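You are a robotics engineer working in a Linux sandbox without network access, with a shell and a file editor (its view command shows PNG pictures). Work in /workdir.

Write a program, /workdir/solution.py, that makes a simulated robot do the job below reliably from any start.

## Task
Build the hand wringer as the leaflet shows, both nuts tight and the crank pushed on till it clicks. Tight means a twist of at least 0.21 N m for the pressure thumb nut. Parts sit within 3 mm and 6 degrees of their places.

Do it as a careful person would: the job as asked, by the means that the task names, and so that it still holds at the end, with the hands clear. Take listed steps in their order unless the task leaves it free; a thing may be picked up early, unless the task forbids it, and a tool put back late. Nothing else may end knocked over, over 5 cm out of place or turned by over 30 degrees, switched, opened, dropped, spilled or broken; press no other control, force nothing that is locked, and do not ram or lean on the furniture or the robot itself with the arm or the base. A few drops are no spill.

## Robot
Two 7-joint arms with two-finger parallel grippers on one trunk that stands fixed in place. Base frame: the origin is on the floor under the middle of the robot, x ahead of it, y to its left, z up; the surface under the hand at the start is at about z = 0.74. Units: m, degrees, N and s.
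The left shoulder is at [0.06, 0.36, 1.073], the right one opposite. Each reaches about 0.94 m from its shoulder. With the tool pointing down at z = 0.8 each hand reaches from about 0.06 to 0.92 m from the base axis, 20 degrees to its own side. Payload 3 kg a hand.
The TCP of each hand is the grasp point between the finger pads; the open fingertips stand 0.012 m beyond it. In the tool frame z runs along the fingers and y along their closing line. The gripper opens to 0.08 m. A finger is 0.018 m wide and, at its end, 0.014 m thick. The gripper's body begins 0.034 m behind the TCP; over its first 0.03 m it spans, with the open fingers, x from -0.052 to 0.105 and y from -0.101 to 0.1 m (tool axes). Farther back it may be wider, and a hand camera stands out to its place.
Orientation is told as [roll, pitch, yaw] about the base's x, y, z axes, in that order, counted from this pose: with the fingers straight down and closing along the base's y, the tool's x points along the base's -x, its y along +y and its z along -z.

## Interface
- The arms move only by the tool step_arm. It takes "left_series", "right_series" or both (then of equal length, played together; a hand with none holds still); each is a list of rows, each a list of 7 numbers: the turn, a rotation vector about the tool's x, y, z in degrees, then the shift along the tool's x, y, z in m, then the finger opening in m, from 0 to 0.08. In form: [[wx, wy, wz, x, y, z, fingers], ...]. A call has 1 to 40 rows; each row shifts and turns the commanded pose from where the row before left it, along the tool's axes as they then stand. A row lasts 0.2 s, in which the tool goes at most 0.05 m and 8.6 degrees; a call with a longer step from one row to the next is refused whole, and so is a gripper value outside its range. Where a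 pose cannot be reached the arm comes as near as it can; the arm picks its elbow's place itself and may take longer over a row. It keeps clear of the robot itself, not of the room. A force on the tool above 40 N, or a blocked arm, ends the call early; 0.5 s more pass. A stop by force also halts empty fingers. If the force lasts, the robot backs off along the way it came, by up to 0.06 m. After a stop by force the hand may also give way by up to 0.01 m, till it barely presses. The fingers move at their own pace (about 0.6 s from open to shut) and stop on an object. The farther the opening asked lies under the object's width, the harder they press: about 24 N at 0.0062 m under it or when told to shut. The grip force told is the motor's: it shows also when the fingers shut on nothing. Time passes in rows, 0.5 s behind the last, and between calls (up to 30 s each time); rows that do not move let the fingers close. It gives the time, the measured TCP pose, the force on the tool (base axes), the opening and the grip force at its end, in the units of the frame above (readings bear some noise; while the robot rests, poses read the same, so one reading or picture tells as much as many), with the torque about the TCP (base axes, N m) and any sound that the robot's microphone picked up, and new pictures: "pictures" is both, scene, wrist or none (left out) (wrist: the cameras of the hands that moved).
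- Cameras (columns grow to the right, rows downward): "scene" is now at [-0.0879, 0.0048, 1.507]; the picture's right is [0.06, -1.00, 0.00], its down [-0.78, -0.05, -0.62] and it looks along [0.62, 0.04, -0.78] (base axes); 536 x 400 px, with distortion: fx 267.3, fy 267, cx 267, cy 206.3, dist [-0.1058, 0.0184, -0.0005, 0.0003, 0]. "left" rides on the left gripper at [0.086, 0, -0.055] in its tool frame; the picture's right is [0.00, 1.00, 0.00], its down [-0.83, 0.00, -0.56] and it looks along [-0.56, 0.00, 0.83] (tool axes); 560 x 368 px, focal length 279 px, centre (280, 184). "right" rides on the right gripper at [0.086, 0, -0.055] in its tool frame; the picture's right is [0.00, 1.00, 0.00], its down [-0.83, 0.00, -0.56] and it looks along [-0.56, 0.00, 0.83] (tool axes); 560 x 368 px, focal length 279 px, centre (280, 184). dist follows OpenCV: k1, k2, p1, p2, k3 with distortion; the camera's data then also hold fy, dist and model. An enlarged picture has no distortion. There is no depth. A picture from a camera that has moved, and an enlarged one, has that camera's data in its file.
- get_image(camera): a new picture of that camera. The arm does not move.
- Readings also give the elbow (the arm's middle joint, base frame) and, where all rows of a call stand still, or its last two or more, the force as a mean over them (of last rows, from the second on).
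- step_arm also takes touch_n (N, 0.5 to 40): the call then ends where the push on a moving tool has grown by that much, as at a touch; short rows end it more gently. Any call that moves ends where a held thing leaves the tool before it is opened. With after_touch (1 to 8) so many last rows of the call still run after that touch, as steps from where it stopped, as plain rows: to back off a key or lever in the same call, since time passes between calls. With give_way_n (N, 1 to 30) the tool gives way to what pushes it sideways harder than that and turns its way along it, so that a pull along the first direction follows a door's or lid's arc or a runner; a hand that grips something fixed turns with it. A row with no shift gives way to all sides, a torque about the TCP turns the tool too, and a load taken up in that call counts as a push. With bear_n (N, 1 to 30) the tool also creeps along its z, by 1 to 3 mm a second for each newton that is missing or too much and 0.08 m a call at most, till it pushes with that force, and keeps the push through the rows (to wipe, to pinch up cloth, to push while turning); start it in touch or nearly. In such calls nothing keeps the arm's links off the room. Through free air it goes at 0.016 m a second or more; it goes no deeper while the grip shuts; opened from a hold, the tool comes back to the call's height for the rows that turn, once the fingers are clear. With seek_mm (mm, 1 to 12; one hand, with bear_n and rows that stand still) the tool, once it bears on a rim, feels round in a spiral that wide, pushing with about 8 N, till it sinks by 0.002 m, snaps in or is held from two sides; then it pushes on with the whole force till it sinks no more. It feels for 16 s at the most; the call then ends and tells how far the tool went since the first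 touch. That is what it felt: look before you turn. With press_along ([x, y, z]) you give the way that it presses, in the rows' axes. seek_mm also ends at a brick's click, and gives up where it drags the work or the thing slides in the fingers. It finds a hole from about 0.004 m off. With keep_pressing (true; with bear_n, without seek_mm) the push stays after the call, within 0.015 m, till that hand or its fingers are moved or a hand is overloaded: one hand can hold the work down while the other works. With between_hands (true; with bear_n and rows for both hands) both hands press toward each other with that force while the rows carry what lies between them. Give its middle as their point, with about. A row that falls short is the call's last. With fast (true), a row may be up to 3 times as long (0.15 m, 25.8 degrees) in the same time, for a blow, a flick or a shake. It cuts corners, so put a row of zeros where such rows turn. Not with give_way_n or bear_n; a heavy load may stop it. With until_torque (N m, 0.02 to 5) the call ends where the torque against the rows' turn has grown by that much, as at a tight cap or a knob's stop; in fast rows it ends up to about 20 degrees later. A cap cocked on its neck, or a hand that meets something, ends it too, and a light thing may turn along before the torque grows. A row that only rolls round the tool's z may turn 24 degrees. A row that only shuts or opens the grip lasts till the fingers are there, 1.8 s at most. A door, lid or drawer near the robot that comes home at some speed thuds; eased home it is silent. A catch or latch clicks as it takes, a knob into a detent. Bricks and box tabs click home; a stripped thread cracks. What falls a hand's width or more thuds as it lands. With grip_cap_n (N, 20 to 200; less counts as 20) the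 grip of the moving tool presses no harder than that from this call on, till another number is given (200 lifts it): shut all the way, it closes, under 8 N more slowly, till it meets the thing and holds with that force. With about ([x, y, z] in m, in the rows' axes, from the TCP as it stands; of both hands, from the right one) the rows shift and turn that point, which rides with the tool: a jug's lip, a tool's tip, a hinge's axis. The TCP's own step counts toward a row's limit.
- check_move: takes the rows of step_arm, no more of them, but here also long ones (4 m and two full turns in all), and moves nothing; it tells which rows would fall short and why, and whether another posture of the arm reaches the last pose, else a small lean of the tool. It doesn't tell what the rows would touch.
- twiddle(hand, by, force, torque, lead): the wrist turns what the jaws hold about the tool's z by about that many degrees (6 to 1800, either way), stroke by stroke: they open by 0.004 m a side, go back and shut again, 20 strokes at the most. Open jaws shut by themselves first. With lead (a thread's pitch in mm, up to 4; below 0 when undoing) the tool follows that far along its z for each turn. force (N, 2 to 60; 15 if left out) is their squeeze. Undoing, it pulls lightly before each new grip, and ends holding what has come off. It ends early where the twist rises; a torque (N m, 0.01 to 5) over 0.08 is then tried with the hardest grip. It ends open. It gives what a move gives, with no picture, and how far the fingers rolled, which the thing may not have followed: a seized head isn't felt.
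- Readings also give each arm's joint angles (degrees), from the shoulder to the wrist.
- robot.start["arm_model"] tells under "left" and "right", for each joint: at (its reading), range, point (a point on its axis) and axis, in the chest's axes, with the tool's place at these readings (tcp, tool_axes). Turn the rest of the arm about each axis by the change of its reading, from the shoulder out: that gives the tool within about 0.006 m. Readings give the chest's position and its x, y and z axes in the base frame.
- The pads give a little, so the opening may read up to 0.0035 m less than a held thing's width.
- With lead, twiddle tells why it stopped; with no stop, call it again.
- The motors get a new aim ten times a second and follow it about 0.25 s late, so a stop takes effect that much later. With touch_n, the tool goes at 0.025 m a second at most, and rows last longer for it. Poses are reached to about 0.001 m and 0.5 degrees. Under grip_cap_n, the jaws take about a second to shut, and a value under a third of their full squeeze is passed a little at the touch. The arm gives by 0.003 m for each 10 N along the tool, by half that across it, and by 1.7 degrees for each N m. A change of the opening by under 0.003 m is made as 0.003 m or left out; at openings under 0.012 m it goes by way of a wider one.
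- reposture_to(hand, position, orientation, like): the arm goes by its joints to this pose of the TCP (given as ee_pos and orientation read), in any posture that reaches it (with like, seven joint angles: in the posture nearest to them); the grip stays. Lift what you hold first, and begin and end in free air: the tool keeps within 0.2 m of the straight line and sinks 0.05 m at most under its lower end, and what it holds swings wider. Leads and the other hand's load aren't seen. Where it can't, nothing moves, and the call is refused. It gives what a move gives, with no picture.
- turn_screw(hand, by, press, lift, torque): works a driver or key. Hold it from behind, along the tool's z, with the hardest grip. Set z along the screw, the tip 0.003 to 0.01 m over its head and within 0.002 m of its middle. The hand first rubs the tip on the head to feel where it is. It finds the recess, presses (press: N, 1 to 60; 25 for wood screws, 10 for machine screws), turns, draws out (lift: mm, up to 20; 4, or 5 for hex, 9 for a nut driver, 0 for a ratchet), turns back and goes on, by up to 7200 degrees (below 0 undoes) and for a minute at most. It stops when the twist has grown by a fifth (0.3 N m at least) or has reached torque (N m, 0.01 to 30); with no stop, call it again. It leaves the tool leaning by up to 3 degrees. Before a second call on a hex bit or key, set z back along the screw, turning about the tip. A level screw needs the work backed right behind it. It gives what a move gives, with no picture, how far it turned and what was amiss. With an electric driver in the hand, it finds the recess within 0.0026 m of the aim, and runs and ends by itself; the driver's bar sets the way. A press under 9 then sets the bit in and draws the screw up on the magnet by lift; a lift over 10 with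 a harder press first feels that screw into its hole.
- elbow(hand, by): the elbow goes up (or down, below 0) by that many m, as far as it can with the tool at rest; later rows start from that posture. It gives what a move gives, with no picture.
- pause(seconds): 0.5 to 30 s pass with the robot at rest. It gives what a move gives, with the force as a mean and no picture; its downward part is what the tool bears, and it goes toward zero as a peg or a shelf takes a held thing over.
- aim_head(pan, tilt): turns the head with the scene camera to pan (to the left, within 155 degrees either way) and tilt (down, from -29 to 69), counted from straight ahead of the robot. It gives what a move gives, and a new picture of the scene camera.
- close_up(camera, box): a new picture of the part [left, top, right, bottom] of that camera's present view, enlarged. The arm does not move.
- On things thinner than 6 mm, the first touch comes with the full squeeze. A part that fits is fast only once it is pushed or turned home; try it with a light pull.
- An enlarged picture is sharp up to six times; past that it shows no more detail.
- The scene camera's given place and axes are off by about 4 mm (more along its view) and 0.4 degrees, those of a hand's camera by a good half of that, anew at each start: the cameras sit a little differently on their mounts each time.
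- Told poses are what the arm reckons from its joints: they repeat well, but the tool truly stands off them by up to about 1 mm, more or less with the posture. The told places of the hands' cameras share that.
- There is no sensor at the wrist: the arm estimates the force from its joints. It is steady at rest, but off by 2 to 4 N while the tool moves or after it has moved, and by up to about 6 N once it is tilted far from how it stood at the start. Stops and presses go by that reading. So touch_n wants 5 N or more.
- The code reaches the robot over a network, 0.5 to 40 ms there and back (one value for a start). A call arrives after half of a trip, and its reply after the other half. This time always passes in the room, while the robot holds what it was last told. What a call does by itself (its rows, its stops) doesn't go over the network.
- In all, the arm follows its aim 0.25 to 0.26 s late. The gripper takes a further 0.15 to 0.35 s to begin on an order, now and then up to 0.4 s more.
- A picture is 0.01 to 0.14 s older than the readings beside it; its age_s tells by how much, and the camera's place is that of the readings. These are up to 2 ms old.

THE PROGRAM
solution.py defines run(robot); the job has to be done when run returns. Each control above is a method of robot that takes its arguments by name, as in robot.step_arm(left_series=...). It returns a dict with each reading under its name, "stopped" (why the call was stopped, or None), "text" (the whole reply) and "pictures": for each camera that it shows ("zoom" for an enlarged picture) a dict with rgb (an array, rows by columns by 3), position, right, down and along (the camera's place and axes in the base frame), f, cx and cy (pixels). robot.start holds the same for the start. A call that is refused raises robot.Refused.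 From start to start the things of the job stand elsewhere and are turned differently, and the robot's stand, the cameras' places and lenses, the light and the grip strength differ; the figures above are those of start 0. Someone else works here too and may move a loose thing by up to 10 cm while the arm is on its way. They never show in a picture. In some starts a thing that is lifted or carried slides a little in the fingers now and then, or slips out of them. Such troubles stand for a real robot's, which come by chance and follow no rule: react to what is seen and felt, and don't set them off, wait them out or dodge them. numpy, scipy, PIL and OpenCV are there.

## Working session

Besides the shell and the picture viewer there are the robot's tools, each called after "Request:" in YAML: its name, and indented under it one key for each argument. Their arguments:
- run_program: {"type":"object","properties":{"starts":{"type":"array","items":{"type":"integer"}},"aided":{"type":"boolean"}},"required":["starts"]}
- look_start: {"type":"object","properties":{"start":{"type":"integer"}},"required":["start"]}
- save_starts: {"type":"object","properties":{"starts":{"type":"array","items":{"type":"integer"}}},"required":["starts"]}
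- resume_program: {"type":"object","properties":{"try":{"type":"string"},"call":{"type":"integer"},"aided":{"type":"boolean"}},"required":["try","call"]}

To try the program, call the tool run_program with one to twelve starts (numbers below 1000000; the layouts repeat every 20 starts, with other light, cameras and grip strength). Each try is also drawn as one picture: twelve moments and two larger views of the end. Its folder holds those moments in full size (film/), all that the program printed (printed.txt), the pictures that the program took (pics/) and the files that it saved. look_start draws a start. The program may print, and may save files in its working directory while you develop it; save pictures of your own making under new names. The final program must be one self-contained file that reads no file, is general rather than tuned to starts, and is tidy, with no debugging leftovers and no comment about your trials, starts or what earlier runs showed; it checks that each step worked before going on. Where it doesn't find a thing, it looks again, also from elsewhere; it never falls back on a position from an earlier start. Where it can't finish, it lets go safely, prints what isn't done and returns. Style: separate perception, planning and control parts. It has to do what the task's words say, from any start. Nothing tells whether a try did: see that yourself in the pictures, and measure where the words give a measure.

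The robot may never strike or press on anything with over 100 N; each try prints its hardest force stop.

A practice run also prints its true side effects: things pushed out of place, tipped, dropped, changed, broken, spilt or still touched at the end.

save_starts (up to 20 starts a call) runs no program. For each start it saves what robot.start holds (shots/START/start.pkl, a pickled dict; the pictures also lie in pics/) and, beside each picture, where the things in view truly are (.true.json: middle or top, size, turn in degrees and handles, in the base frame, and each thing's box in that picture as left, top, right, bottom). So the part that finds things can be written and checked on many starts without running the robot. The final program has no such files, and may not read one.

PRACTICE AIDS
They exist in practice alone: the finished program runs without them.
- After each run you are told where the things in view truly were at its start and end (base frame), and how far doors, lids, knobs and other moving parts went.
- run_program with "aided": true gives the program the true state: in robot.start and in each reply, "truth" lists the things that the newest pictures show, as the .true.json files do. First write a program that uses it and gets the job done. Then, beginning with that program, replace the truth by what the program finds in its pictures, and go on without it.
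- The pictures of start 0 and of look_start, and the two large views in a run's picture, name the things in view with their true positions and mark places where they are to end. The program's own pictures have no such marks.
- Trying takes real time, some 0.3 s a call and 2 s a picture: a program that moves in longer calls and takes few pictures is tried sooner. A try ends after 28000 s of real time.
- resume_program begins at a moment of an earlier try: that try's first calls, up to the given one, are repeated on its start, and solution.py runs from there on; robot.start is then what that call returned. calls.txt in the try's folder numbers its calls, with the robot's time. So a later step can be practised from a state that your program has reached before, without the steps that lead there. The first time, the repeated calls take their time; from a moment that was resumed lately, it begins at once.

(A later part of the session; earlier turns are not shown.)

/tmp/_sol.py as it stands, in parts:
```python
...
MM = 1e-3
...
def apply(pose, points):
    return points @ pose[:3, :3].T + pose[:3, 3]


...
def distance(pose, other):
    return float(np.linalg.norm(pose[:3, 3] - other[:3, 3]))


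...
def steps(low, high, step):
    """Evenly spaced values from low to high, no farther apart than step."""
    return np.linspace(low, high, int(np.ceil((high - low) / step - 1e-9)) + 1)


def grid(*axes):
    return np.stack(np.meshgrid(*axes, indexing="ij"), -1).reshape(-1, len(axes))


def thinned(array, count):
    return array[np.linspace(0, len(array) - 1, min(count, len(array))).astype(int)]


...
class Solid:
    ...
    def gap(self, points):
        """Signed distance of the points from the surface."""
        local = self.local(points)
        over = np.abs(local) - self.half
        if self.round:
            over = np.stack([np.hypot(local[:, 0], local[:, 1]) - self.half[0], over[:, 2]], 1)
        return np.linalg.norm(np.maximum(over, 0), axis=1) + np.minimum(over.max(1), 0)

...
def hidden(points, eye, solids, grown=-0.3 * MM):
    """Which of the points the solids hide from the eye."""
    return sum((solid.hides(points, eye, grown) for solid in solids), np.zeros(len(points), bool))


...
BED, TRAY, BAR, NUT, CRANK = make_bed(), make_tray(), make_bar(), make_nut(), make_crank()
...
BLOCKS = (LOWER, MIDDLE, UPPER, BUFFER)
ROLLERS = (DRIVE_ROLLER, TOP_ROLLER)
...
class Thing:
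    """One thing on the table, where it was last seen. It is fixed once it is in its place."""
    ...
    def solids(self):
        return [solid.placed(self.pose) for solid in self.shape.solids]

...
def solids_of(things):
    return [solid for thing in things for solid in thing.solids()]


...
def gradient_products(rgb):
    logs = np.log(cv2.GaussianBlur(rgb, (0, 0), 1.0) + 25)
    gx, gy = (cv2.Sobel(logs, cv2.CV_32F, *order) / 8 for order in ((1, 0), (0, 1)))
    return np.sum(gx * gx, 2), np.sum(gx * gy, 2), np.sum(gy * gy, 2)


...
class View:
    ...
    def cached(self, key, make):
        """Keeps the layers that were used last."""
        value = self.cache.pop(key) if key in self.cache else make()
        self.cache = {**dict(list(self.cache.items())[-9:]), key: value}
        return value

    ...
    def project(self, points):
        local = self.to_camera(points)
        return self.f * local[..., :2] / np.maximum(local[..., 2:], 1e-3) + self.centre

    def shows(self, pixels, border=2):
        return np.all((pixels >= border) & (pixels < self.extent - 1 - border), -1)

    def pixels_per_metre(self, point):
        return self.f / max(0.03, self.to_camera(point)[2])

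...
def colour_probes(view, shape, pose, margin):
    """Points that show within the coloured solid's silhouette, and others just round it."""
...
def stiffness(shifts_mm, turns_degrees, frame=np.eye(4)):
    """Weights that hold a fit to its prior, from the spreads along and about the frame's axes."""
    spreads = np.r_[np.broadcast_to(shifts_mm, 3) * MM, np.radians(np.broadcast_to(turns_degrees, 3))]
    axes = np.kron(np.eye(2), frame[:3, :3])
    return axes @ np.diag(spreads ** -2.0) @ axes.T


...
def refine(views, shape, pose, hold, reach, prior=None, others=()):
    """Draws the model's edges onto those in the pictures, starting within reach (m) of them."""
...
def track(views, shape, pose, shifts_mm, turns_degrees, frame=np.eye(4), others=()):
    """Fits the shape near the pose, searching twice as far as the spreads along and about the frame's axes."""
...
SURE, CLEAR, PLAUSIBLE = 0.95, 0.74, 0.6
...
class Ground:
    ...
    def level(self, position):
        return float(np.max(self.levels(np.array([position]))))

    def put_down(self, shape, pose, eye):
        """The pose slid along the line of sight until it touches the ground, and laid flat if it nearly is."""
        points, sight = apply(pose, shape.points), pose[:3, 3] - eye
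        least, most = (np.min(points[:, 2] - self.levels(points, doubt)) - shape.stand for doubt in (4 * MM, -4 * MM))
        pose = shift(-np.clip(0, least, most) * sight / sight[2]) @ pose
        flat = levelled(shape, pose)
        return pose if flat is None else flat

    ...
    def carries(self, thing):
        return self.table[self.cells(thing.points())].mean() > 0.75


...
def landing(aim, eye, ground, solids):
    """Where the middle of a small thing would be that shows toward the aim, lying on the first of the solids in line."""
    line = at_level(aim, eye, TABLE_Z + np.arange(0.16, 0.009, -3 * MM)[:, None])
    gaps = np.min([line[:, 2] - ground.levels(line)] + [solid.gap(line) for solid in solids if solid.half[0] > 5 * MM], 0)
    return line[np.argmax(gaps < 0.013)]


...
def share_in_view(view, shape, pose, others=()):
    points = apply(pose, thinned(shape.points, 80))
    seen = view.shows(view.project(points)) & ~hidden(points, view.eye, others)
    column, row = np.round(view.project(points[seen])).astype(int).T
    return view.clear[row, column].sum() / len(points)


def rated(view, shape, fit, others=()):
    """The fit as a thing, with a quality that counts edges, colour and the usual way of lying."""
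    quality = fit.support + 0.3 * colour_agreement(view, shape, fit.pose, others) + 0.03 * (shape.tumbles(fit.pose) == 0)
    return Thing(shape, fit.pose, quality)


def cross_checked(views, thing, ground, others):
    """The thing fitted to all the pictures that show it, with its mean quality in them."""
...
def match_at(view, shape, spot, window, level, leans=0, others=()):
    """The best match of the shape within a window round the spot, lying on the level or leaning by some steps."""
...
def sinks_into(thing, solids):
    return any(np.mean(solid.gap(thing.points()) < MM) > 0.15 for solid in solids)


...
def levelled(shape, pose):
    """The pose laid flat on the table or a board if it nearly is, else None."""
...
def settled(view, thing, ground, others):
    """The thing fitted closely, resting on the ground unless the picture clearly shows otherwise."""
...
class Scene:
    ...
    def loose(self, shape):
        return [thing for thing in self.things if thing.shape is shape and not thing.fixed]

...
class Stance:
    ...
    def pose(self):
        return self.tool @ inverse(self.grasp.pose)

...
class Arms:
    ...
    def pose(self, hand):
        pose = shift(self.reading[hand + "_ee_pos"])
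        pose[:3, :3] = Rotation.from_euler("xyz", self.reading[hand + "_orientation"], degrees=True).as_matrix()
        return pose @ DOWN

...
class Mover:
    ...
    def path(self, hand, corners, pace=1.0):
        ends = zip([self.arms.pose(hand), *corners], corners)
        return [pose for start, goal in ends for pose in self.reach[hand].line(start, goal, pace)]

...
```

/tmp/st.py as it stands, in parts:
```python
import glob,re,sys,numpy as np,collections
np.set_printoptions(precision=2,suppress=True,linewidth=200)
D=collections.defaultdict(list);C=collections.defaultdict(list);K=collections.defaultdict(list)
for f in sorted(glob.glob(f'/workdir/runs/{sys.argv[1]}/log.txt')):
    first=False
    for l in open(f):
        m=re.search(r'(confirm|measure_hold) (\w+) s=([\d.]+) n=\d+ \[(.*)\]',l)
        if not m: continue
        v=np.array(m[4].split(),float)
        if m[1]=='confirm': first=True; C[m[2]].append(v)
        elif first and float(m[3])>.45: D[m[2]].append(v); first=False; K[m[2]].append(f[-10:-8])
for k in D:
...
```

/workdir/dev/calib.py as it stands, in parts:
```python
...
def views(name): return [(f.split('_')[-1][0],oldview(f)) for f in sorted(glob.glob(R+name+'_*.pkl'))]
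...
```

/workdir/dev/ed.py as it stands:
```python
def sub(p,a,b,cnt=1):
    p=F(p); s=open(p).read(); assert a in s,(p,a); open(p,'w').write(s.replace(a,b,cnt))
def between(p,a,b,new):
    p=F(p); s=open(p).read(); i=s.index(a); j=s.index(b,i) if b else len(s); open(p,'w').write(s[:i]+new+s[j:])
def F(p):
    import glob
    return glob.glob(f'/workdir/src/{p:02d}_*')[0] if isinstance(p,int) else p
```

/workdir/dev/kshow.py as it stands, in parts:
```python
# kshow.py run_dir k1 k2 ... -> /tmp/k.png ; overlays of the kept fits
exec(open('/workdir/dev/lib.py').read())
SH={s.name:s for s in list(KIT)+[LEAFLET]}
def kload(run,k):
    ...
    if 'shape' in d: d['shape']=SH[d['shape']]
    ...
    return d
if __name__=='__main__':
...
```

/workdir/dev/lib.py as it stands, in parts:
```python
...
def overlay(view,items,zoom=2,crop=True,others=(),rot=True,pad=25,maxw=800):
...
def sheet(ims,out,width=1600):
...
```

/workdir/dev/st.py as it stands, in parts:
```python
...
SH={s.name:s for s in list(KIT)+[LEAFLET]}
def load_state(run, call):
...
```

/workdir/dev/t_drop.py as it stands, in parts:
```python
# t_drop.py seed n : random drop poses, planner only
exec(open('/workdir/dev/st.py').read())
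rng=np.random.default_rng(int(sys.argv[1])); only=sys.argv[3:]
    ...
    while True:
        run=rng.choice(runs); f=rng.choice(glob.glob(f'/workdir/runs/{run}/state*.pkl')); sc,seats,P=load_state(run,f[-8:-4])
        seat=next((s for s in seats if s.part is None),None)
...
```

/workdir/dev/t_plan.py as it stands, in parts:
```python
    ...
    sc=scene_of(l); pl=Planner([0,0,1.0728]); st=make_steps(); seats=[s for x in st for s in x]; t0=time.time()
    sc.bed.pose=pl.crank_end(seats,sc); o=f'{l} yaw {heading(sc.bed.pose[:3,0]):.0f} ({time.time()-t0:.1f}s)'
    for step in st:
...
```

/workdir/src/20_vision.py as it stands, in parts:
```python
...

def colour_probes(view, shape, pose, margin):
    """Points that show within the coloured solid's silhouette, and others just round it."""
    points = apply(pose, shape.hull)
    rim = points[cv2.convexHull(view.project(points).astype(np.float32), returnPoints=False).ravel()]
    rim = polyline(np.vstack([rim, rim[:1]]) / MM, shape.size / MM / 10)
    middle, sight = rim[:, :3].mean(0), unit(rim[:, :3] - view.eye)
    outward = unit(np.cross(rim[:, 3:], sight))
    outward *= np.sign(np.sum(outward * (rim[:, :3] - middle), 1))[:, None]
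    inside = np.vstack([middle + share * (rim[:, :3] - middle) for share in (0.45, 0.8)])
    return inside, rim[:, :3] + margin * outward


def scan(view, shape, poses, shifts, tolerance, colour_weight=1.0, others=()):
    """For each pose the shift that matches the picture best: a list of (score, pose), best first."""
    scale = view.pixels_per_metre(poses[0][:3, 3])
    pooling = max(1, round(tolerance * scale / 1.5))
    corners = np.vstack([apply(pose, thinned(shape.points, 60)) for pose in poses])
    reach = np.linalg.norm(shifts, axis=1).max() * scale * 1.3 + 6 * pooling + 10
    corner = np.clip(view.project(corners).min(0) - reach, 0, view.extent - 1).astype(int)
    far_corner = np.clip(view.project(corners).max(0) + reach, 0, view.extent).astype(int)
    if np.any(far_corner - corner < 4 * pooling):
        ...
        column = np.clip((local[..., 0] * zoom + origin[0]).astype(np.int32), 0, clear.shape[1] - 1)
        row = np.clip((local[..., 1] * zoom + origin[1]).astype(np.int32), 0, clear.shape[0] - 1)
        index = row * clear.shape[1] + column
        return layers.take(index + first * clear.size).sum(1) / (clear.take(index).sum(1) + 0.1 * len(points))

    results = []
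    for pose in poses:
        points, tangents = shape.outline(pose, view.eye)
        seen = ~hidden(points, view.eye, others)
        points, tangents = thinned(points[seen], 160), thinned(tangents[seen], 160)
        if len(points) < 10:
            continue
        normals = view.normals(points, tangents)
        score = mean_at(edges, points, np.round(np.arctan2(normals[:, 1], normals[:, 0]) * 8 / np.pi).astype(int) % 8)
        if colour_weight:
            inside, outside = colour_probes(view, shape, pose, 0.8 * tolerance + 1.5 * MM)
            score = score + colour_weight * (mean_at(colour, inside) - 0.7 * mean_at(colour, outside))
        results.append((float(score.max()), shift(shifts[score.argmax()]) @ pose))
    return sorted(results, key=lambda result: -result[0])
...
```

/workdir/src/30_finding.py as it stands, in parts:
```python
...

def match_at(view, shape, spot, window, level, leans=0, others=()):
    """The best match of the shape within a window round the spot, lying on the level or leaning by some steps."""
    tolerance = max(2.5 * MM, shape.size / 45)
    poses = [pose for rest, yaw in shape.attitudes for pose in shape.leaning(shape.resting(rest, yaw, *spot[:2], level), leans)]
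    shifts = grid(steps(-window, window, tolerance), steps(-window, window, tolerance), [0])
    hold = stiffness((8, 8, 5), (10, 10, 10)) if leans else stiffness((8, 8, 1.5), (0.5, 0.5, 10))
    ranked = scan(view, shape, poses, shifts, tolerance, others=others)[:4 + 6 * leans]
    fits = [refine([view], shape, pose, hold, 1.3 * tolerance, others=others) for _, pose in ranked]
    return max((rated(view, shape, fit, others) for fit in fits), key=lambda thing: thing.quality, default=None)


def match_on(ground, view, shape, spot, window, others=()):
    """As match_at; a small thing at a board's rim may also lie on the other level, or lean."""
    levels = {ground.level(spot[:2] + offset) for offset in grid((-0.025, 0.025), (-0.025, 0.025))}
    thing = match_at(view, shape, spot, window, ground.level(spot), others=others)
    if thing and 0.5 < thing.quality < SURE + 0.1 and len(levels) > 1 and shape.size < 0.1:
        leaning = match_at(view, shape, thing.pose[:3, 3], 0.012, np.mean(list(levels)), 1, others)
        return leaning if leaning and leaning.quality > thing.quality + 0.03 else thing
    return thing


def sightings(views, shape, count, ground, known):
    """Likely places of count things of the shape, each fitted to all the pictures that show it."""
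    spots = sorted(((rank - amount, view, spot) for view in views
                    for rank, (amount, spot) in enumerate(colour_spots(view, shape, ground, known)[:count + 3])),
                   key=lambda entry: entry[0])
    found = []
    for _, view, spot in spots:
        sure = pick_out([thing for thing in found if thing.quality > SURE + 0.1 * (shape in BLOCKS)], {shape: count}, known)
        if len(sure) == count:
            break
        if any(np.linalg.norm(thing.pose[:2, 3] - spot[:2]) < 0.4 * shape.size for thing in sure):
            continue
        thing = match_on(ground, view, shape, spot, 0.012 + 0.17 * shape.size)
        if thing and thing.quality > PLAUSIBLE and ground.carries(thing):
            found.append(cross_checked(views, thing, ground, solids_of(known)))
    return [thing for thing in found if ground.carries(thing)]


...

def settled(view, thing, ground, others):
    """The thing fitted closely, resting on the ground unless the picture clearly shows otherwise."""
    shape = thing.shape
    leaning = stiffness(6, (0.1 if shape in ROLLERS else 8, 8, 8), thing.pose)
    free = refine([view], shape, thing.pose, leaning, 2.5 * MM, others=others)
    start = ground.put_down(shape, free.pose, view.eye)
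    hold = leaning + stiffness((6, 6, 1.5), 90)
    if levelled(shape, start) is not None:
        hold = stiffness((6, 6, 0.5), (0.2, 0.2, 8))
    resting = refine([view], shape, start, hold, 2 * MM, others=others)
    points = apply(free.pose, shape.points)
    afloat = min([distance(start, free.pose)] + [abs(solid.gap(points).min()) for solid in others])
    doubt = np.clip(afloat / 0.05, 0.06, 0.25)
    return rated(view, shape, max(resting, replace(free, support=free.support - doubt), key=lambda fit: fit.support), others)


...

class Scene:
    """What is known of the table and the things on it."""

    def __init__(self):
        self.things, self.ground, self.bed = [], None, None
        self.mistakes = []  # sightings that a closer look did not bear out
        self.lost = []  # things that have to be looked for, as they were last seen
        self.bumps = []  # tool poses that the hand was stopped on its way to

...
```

View /tmp/k2.png

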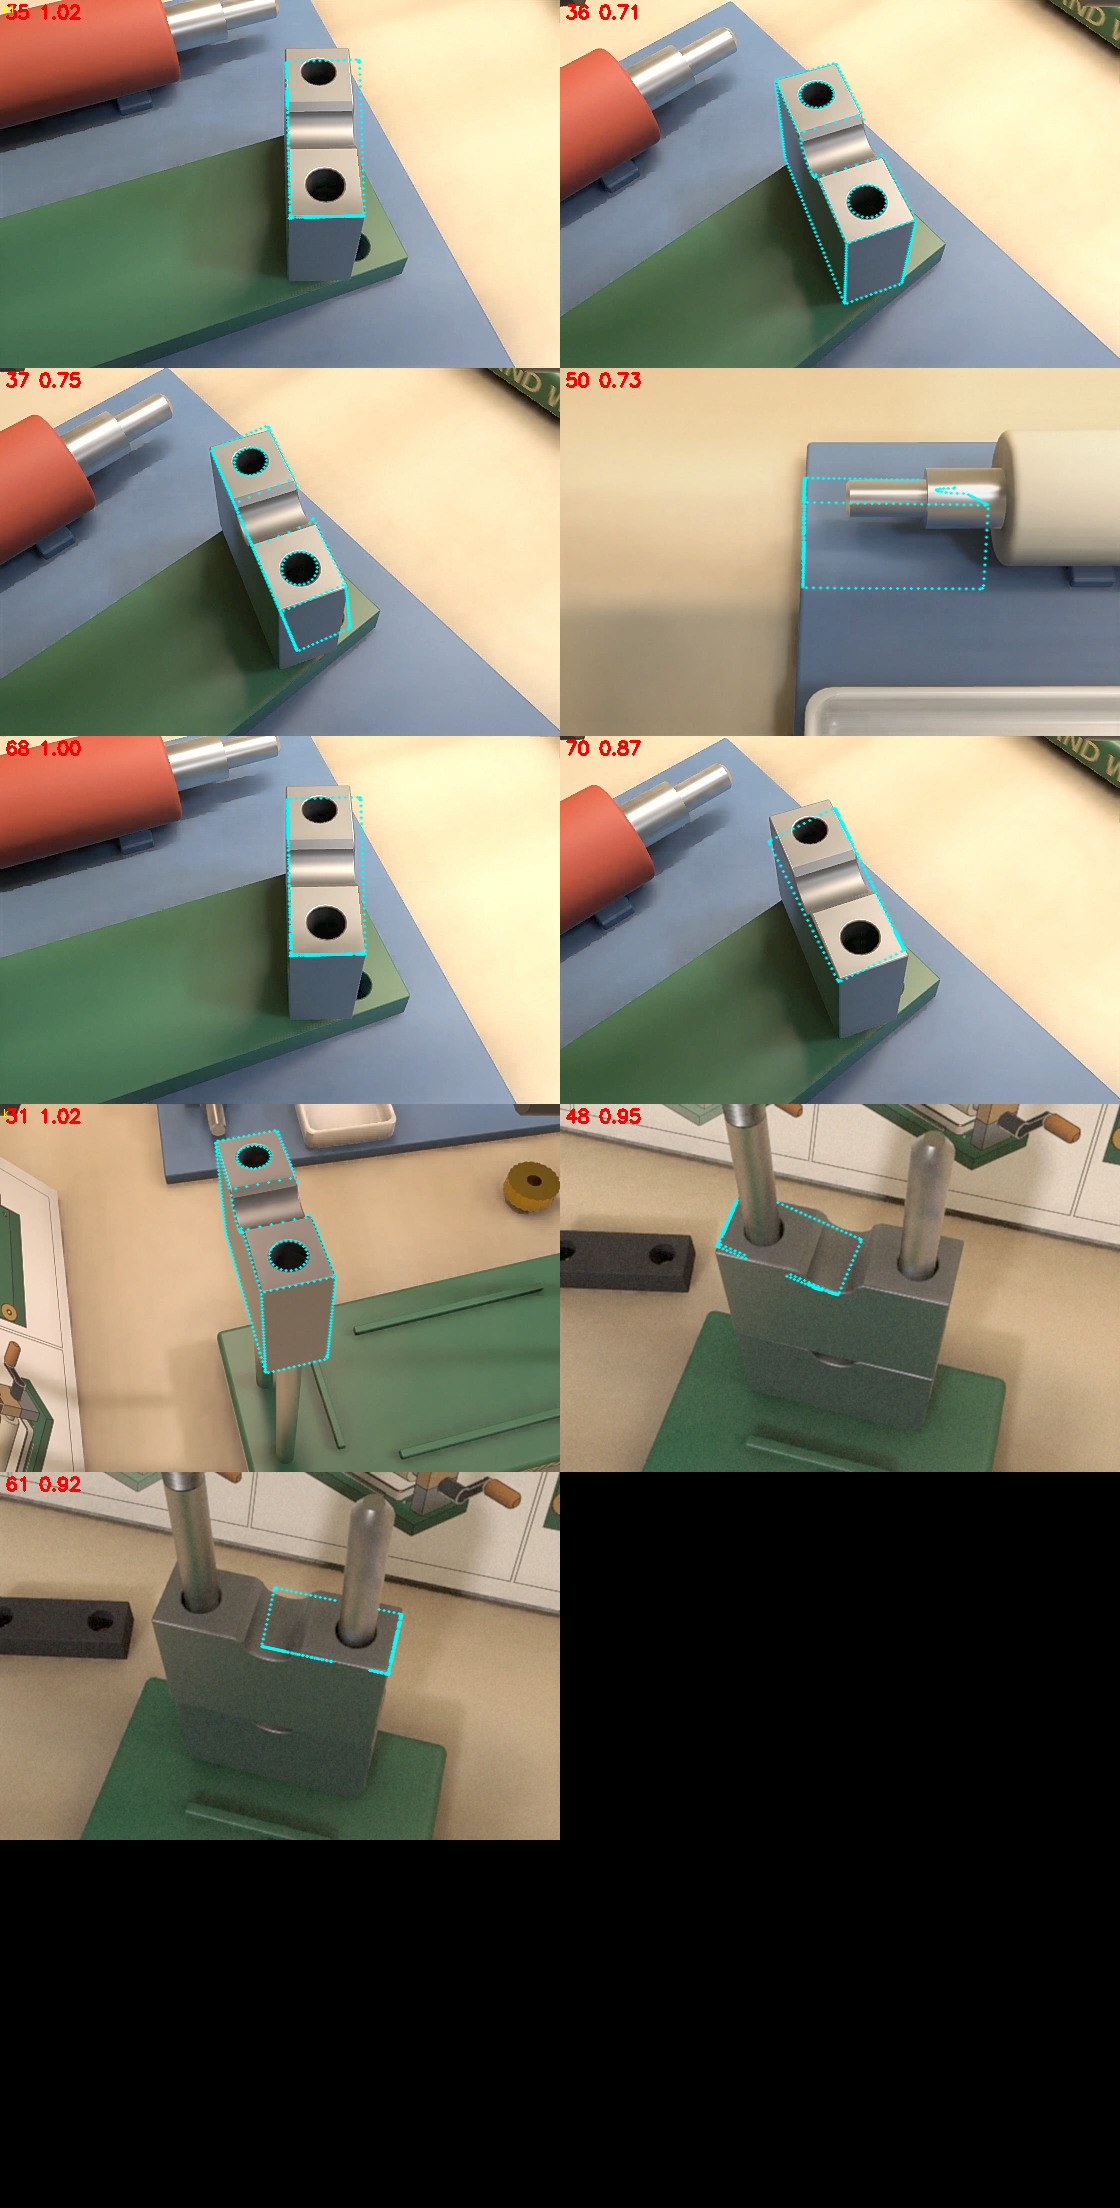

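```bash
cd /workdir; python - <<'E'
exec(open('dev/ed.py').read())
sub(20,'''def colour_probes(view, shape, pose, margin):''','''def colour_probes(view, shape, pose, margin, shares=(0.45, 0.8)):''')
sub(20,'''for share in (0.45, 0.8)])''','''for share in shares])''')
sub(20,'''def scan(view''','''def clutter(view, shape, pose, others):
    """How much of the silhouette has edges where the model has none."""
    def strength():
        xx, xy, yy = gradient_products(cv2.GaussianBlur(view.rgb, (0, 0), 1.5))
        return (xx + yy) ** 2 / ((xx + yy) ** 2 + 0.04 ** 4)

    points = colour_probes(view, shape, pose, 0, steps(0.15, 0.95, 0.07))[0]
    pixels, outline = view.project(points), cKDTree(view.project(shape.outline(pose, view.eye)[0]))
    plain = outline.query(pixels)[0] > (1.2 + shape.spacing / 2) * MM * view.pixels_per_metre(pose[:3, 3])
    plain &= view.shows(pixels) & ~hidden(points, view.eye, (*view.blinds, *others), 1.5 * MM)
    column, row = np.round(pixels[plain]).astype(int).T
    return view.cached("strength", strength)[row, column].sum() / (len(row) + 10)


def scan(view''')
between(30,'def settled','class Scene','''def settled(views, thing, ground, others):
    """The thing fitted closely, resting on the ground unless the pictures clearly show otherwise."""
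    shape = thing.shape
    leaning = stiffness(6, (0.1 if shape in ROLLERS else 8, 8, 8), thing.pose)
    free = refine(views, shape, thing.pose, leaning, (2.5 if len(views) == 1 else 5) * MM, others=others)
    start = ground.put_down(shape, free.pose, views[-1].eye)
    hold = leaning + stiffness((6, 6, 1.5), 90)
    if levelled(shape, start) is not None:
        hold = stiffness((6, 6, 0.5), (0.2, 0.2, 8))
    resting = refine(views, shape, start, hold, 2 * MM, others=others)
    points = apply(free.pose, shape.points)
    afloat = min([distance(start, free.pose)] + [abs(solid.gap(points).min()) for solid in others])
    doubt = np.clip(afloat / 0.05, 0.06, 0.25)
    fit = max(resting, replace(free, support=free.support - doubt), key=lambda fit: fit.support)
    qualities = [rated(view, shape, fit, others).quality - max(0.0, clutter(view, shape, fit.pose, others) - 0.03) * CL
                 - max(0.0, 0.6 - share_in_view(view, shape, fit.pose, others)) for view in views]
    return Thing(shape, fit.pose, float(np.mean(qualities)))
CL = 2

def recognise(views, thing, ground, others):
    """What close pictures show where the thing is thought to be; blocks may have been mistaken for each other."""
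    def consider(matches):
        candidates = [settled(views, match, ground, others) for match in matches]
        found.extend(candidate for candidate in candidates if not sinks_into(candidate, others))

    def best():
        return max(found, key=lambda candidate: candidate.quality + 0.05 * (candidate.shape is thing.shape))

    found, view, aim = [replace(thing, quality=0.0)], views[-1], thing.pose[:3, 3]
    consider([replace(thing, pose=track(views, thing.shape, thing.pose, (5, 5, 1), (1, 1, 4), others=others).pose)])
    for shape in BLOCKS if thing.shape in BLOCKS else [thing.shape]:
        if shape is thing.shape or best().quality < SURE + 0.15:
            consider(match_on(ground, view, shape, aim, 0.018, others)[:3])
    for spot in landing(aim, view.eye, ground, others), aim:
        if best().quality < SURE - 0.05:
            consider(match_at(view, thing.shape, spot, 0.015 + 0.1 * thing.shape.size, spot[2] - 0.013, 3, others))
    return best()


''')
between(30,'def match_at','def sightings','''def match_at(view, shape, spot, window, level, leans=0, others=()):
    """Matches of the shape in a window round the spot, lying on the level or leaning by some steps; best first."""
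    tolerance = max(2.5 * MM, shape.size / 45)
    rests = [shape.resting(rest, yaw, *spot[:2], level) for rest, yaw in shape.attitudes]
    poses = [pose for rest in rests for pose in shape.leaning(rest, leans)]
    shifts = grid(steps(-window, window, tolerance), steps(-window, window, tolerance), [0])
    hold = stiffness((8, 8, 5), (10, 10, 10)) if leans else stiffness((8, 8, 1.5), (0.5, 0.5, 10))
    ranked = scan(view, shape, poses, shifts, tolerance, others=others)[:4 + 6 * leans]
    fits = [refine([view], shape, pose, hold, 1.3 * tolerance, others=others) for _, pose in ranked]
    return sorted((rated(view, shape, fit, others) for fit in fits), key=lambda thing: -thing.quality)


def match_on(ground, view, shape, spot, window, others=()):
    """As match_at; a small thing at a board's rim may also lie on the other level, or lean."""
    levels = {ground.level(spot[:2] + offset) for offset in grid((-0.025, 0.025), (-0.025, 0.025))}
    matches = match_at(view, shape, spot, window, ground.level(spot), others=others)
    if matches and 0.5 < matches[0].quality < SURE + 0.1 and len(levels) > 1 and shape.size < 0.1:
        leaning = match_at(view, shape, matches[0].pose[:3, 3], 0.012, np.mean(list(levels)), 1, others)
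        matches += [replace(match, quality=match.quality - 0.03) for match in leaning]
    return sorted(matches, key=lambda thing: -thing.quality)


''')
sub(30,'''        thing = match_on(ground, view, shape, spot, 0.012 + 0.17 * shape.size)
        if thing and thing.quality > PLAUSIBLE and ground.carries(thing):
            found.append(cross_checked(views, thing, ground, solids_of(known)))
''','''        found += [cross_checked(views, thing, ground, solids_of(known))
                  for thing in match_on(ground, view, shape, spot, 0.012 + 0.17 * shape.size)[:1]
                  if thing.quality > PLAUSIBLE and ground.carries(thing)]
''')
sub(20,'''        seen = ~hidden(points, view.eye, others)
        points, tangents = thinned(points[seen], 160), thinned(tangents[seen], 160)
''','''        seen = np.flatnonzero(~hidden(points, view.eye, others))
        distinct = np.unique(np.round(view.project(points[seen]) / pooling) @ [1, 1e4], return_index=True)[1]
        seen = thinned(seen[np.sort(distinct)], 160)
        points, tangents = points[seen], tangents[seen]
''')
E
cat > dev/t_rec.py <<'E'
# t_rec.py run [k[+k]...] : recognise again on kept views
exec(open('/workdir/dev/st.py').read())
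_a=sys.argv; sys.argv=_a[:1]; __name__='x'; exec(open('/workdir/dev/kshow.py').read().split('\n',2)[2]); sys.argv=_a
run=sys.argv[1]; sc,_,_=load_state(run,sorted(glob.glob(f'/workdir/runs/{run}/state*'))[0][-8:-4])
ks=sys.argv[2:] or [os.path.basename(f)[1:4] for f in sorted(glob.glob(f'/workdir/runs/{run}/k*_recognise*'))]
ims=[]
for k in ks:
    ds=[kload(run,x) for x in k.split('+')]; d=ds[-1]; t0=time.time(); views=[v for x in ds for v in x['views']]
    if os.environ.get('BAR'): d['others']+=sc.loose(BAR)[0].solids()
    r=recognise(views,Thing(SH[d['was']],d['prior']),sc.ground,d['others'])
    print(k,d['was'][:9],'->',r.shape.name[:9],f'q={r.quality:.2f} cl={clutter(views[-1],r.shape,r.pose,d["others"]):.2f}',r.pose[:3,3]*1e3,'old d',round(distance(r.pose,d['pose'])*1e3,1),f'{time.time()-t0:.1f}s',flush=True)
    im=overlay(views[-1],[(r.shape,r.pose)],zoom=0.8,crop=False,others=d['others']); cv2.putText(im,f'{k} {r.quality:.2f}',(5,18),0,0.6,(0,0,255),2); ims.append(im)
sheet(ims[:12],'/tmp/k.png')
E
(BAR=1 timeout 500 python dev/t_rec.py 023_start66 35 36 37 50 68 70 35+36 33 63 > /tmp/a.txt &  timeout 500 python dev/t_rec.py 023_start57 31 32 33 48 61 > /tmp/b.txt; timeout 300 python dev/t_rec.py 023_start58 >> /tmp/b.txt; wait); cat /tmp/a.txt /tmp/b.txt; ls dev
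```

```text
35 lower bea -> lower bea q=0.00 cl=0.50 [690.54 247.06 768.  ] old d 16.2 18.7s
36 lower bea -> lower bea q=0.00 cl=0.60 [692.07 233.33 768.  ] old d 13.8 20.1s
37 lower bea -> lower bea q=0.00 cl=0.44 [690.7  232.62 768.  ] old d 13.3 14.9s
50 lower bea -> middle be q=0.63 cl=0.03 [ 739.45 -178.74  760.1 ] old d 6.1 17.6s
68 lower bea -> lower bea q=0.02 cl=0.40 [689.   235.29 781.59] old d 4.5 18.8s
70 lower bea -> lower bea q=0.00 cl=0.45 [690.59 232.22 768.  ] old d 13.7 20.6s
35+36 lower bea -> middle be q=0.12 cl=0.33 [685.7  236.81 779.89] old d 0.7 17.8s
33 lower bea -> lower bea q=0.16 cl=0.16 [ 668.37 -686.45  767.23] old d 41.5 12.3s
63 lower bea -> lower bea q=0.00 cl=0.35 [ 663.34 -679.31  748.9 ] old d 21.6 13.2s
31 lower bea -> lower bea q=0.58 cl=0.25 [662.44   1.26 889.96] old d 21.3 15.1s
32 lower bea -> lower bea q=0.61 cl=0.00 [ 654.01 -143.98  760.94] old d 25.5 21.1s
33 lower bea -> lower bea q=0.61 cl=0.17 [ 373.42 -297.93  762.59] old d 0.0 11.6s
48 lower bea -> lower bea q=0.90 cl=0.05 [662.35   2.64 816.44] old d 0.0 14.8s
61 lower bea -> lower bea q=0.87 cl=0.04 [661.72   2.79 816.4 ] old d 0.0 17.2s
014 lower bea -> lower bea q=0.51 cl=0.26 [ 458.15 -238.27  768.28] old d 0.0 21.7s
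023 lower bea -> lower bea q=0.71 cl=0.18 [533.14 469.07 766.26] old d 0.0 16.7s
032 drip tray -> drip tray q=1.02 cl=0.13 [ 628.37 -238.02  757.21] old d 0.0 0.4s
041 cream dri -> cream dri q=1.04 cl=0.05 [ 705.51 -289.88  767.55] old d 0.0 0.7s
050 middle be -> middle be q=0.78 cl=0.20 [589.03 279.13 767.13] old d 0.1 12.2s
059 middle be -> middle be q=0.71 cl=0.24 [ 540.79 -251.69  767.15] old d 0.1 14.2s
068 red top r -> red top r q=0.88 cl=0.12 [730.11 368.06 767.5 ] old d 0.4 12.0s
077 top beari -> top beari q=1.16 cl=0.02 [563.75 353.9  757.56] old d 0.1 0.4s
086 top beari -> top beari q=1.15 cl=0.00 [ 555.43 -310.79  757.77] old d 0.1 0.5s
095 rubber bu -> rubber bu q=1.13 cl=0.02 [ 556.6  -386.31  754.91] old d 0.0 0.4s
104 rubber bu -> rubber bu q=1.17 cl=0.01 [510.88 249.87 754.78] old d 0.1 0.6s
113 top bar -> top bar q=1.14 cl=0.00 [652.3  352.01 754.71] old d 0.1 0.7s
124 thumb nut -> thumb nut q=1.03 cl=0.01 [440.35  76.89 747.08] old d 0.0 0.7s
131 thumb nut -> thumb nut q=1.01 cl=0.07 [ 438.77 -149.81  750.25] old d 0.1 1.5s
158 crank -> crank q=0.84 cl=0.14 [ 641.17 -395.19  760.18] old d 0.6 11.5s
build.sh
calib.py
crops.py
dbg.py
dbg0.py
e1.py
e2.py
e3.py
e_common.py
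e_reach.py
ed.py
ev_survey.py
inject.py
kshow.py
lg.sh
lib.py
meas.py
mkresume.py
mont.py
opt.py
resume.py
showg.py
st.py
t_drop.py
t_plan.py
t_rec.py
tr.sh
why.py
x_base.py
```

```bash
cd /workdir; wc -l src/*.py; cat dev/build.sh
```

```text
   181 src/00_geometry.py
   313 src/10_models.py
   318 src/20_vision.py
   344 src/30_finding.py
   437 src/40_planning.py
   292 src/50_control.py
   204 src/60_looking.py
   362 src/70_job.py
  2451 total
#!/bin/bash
# build.sh [extra dev files...] -> solution.py
cd /workdir; cat src/*.py "$@" > solution.py; python -m py_compile solution.py && wc -l solution.py
```

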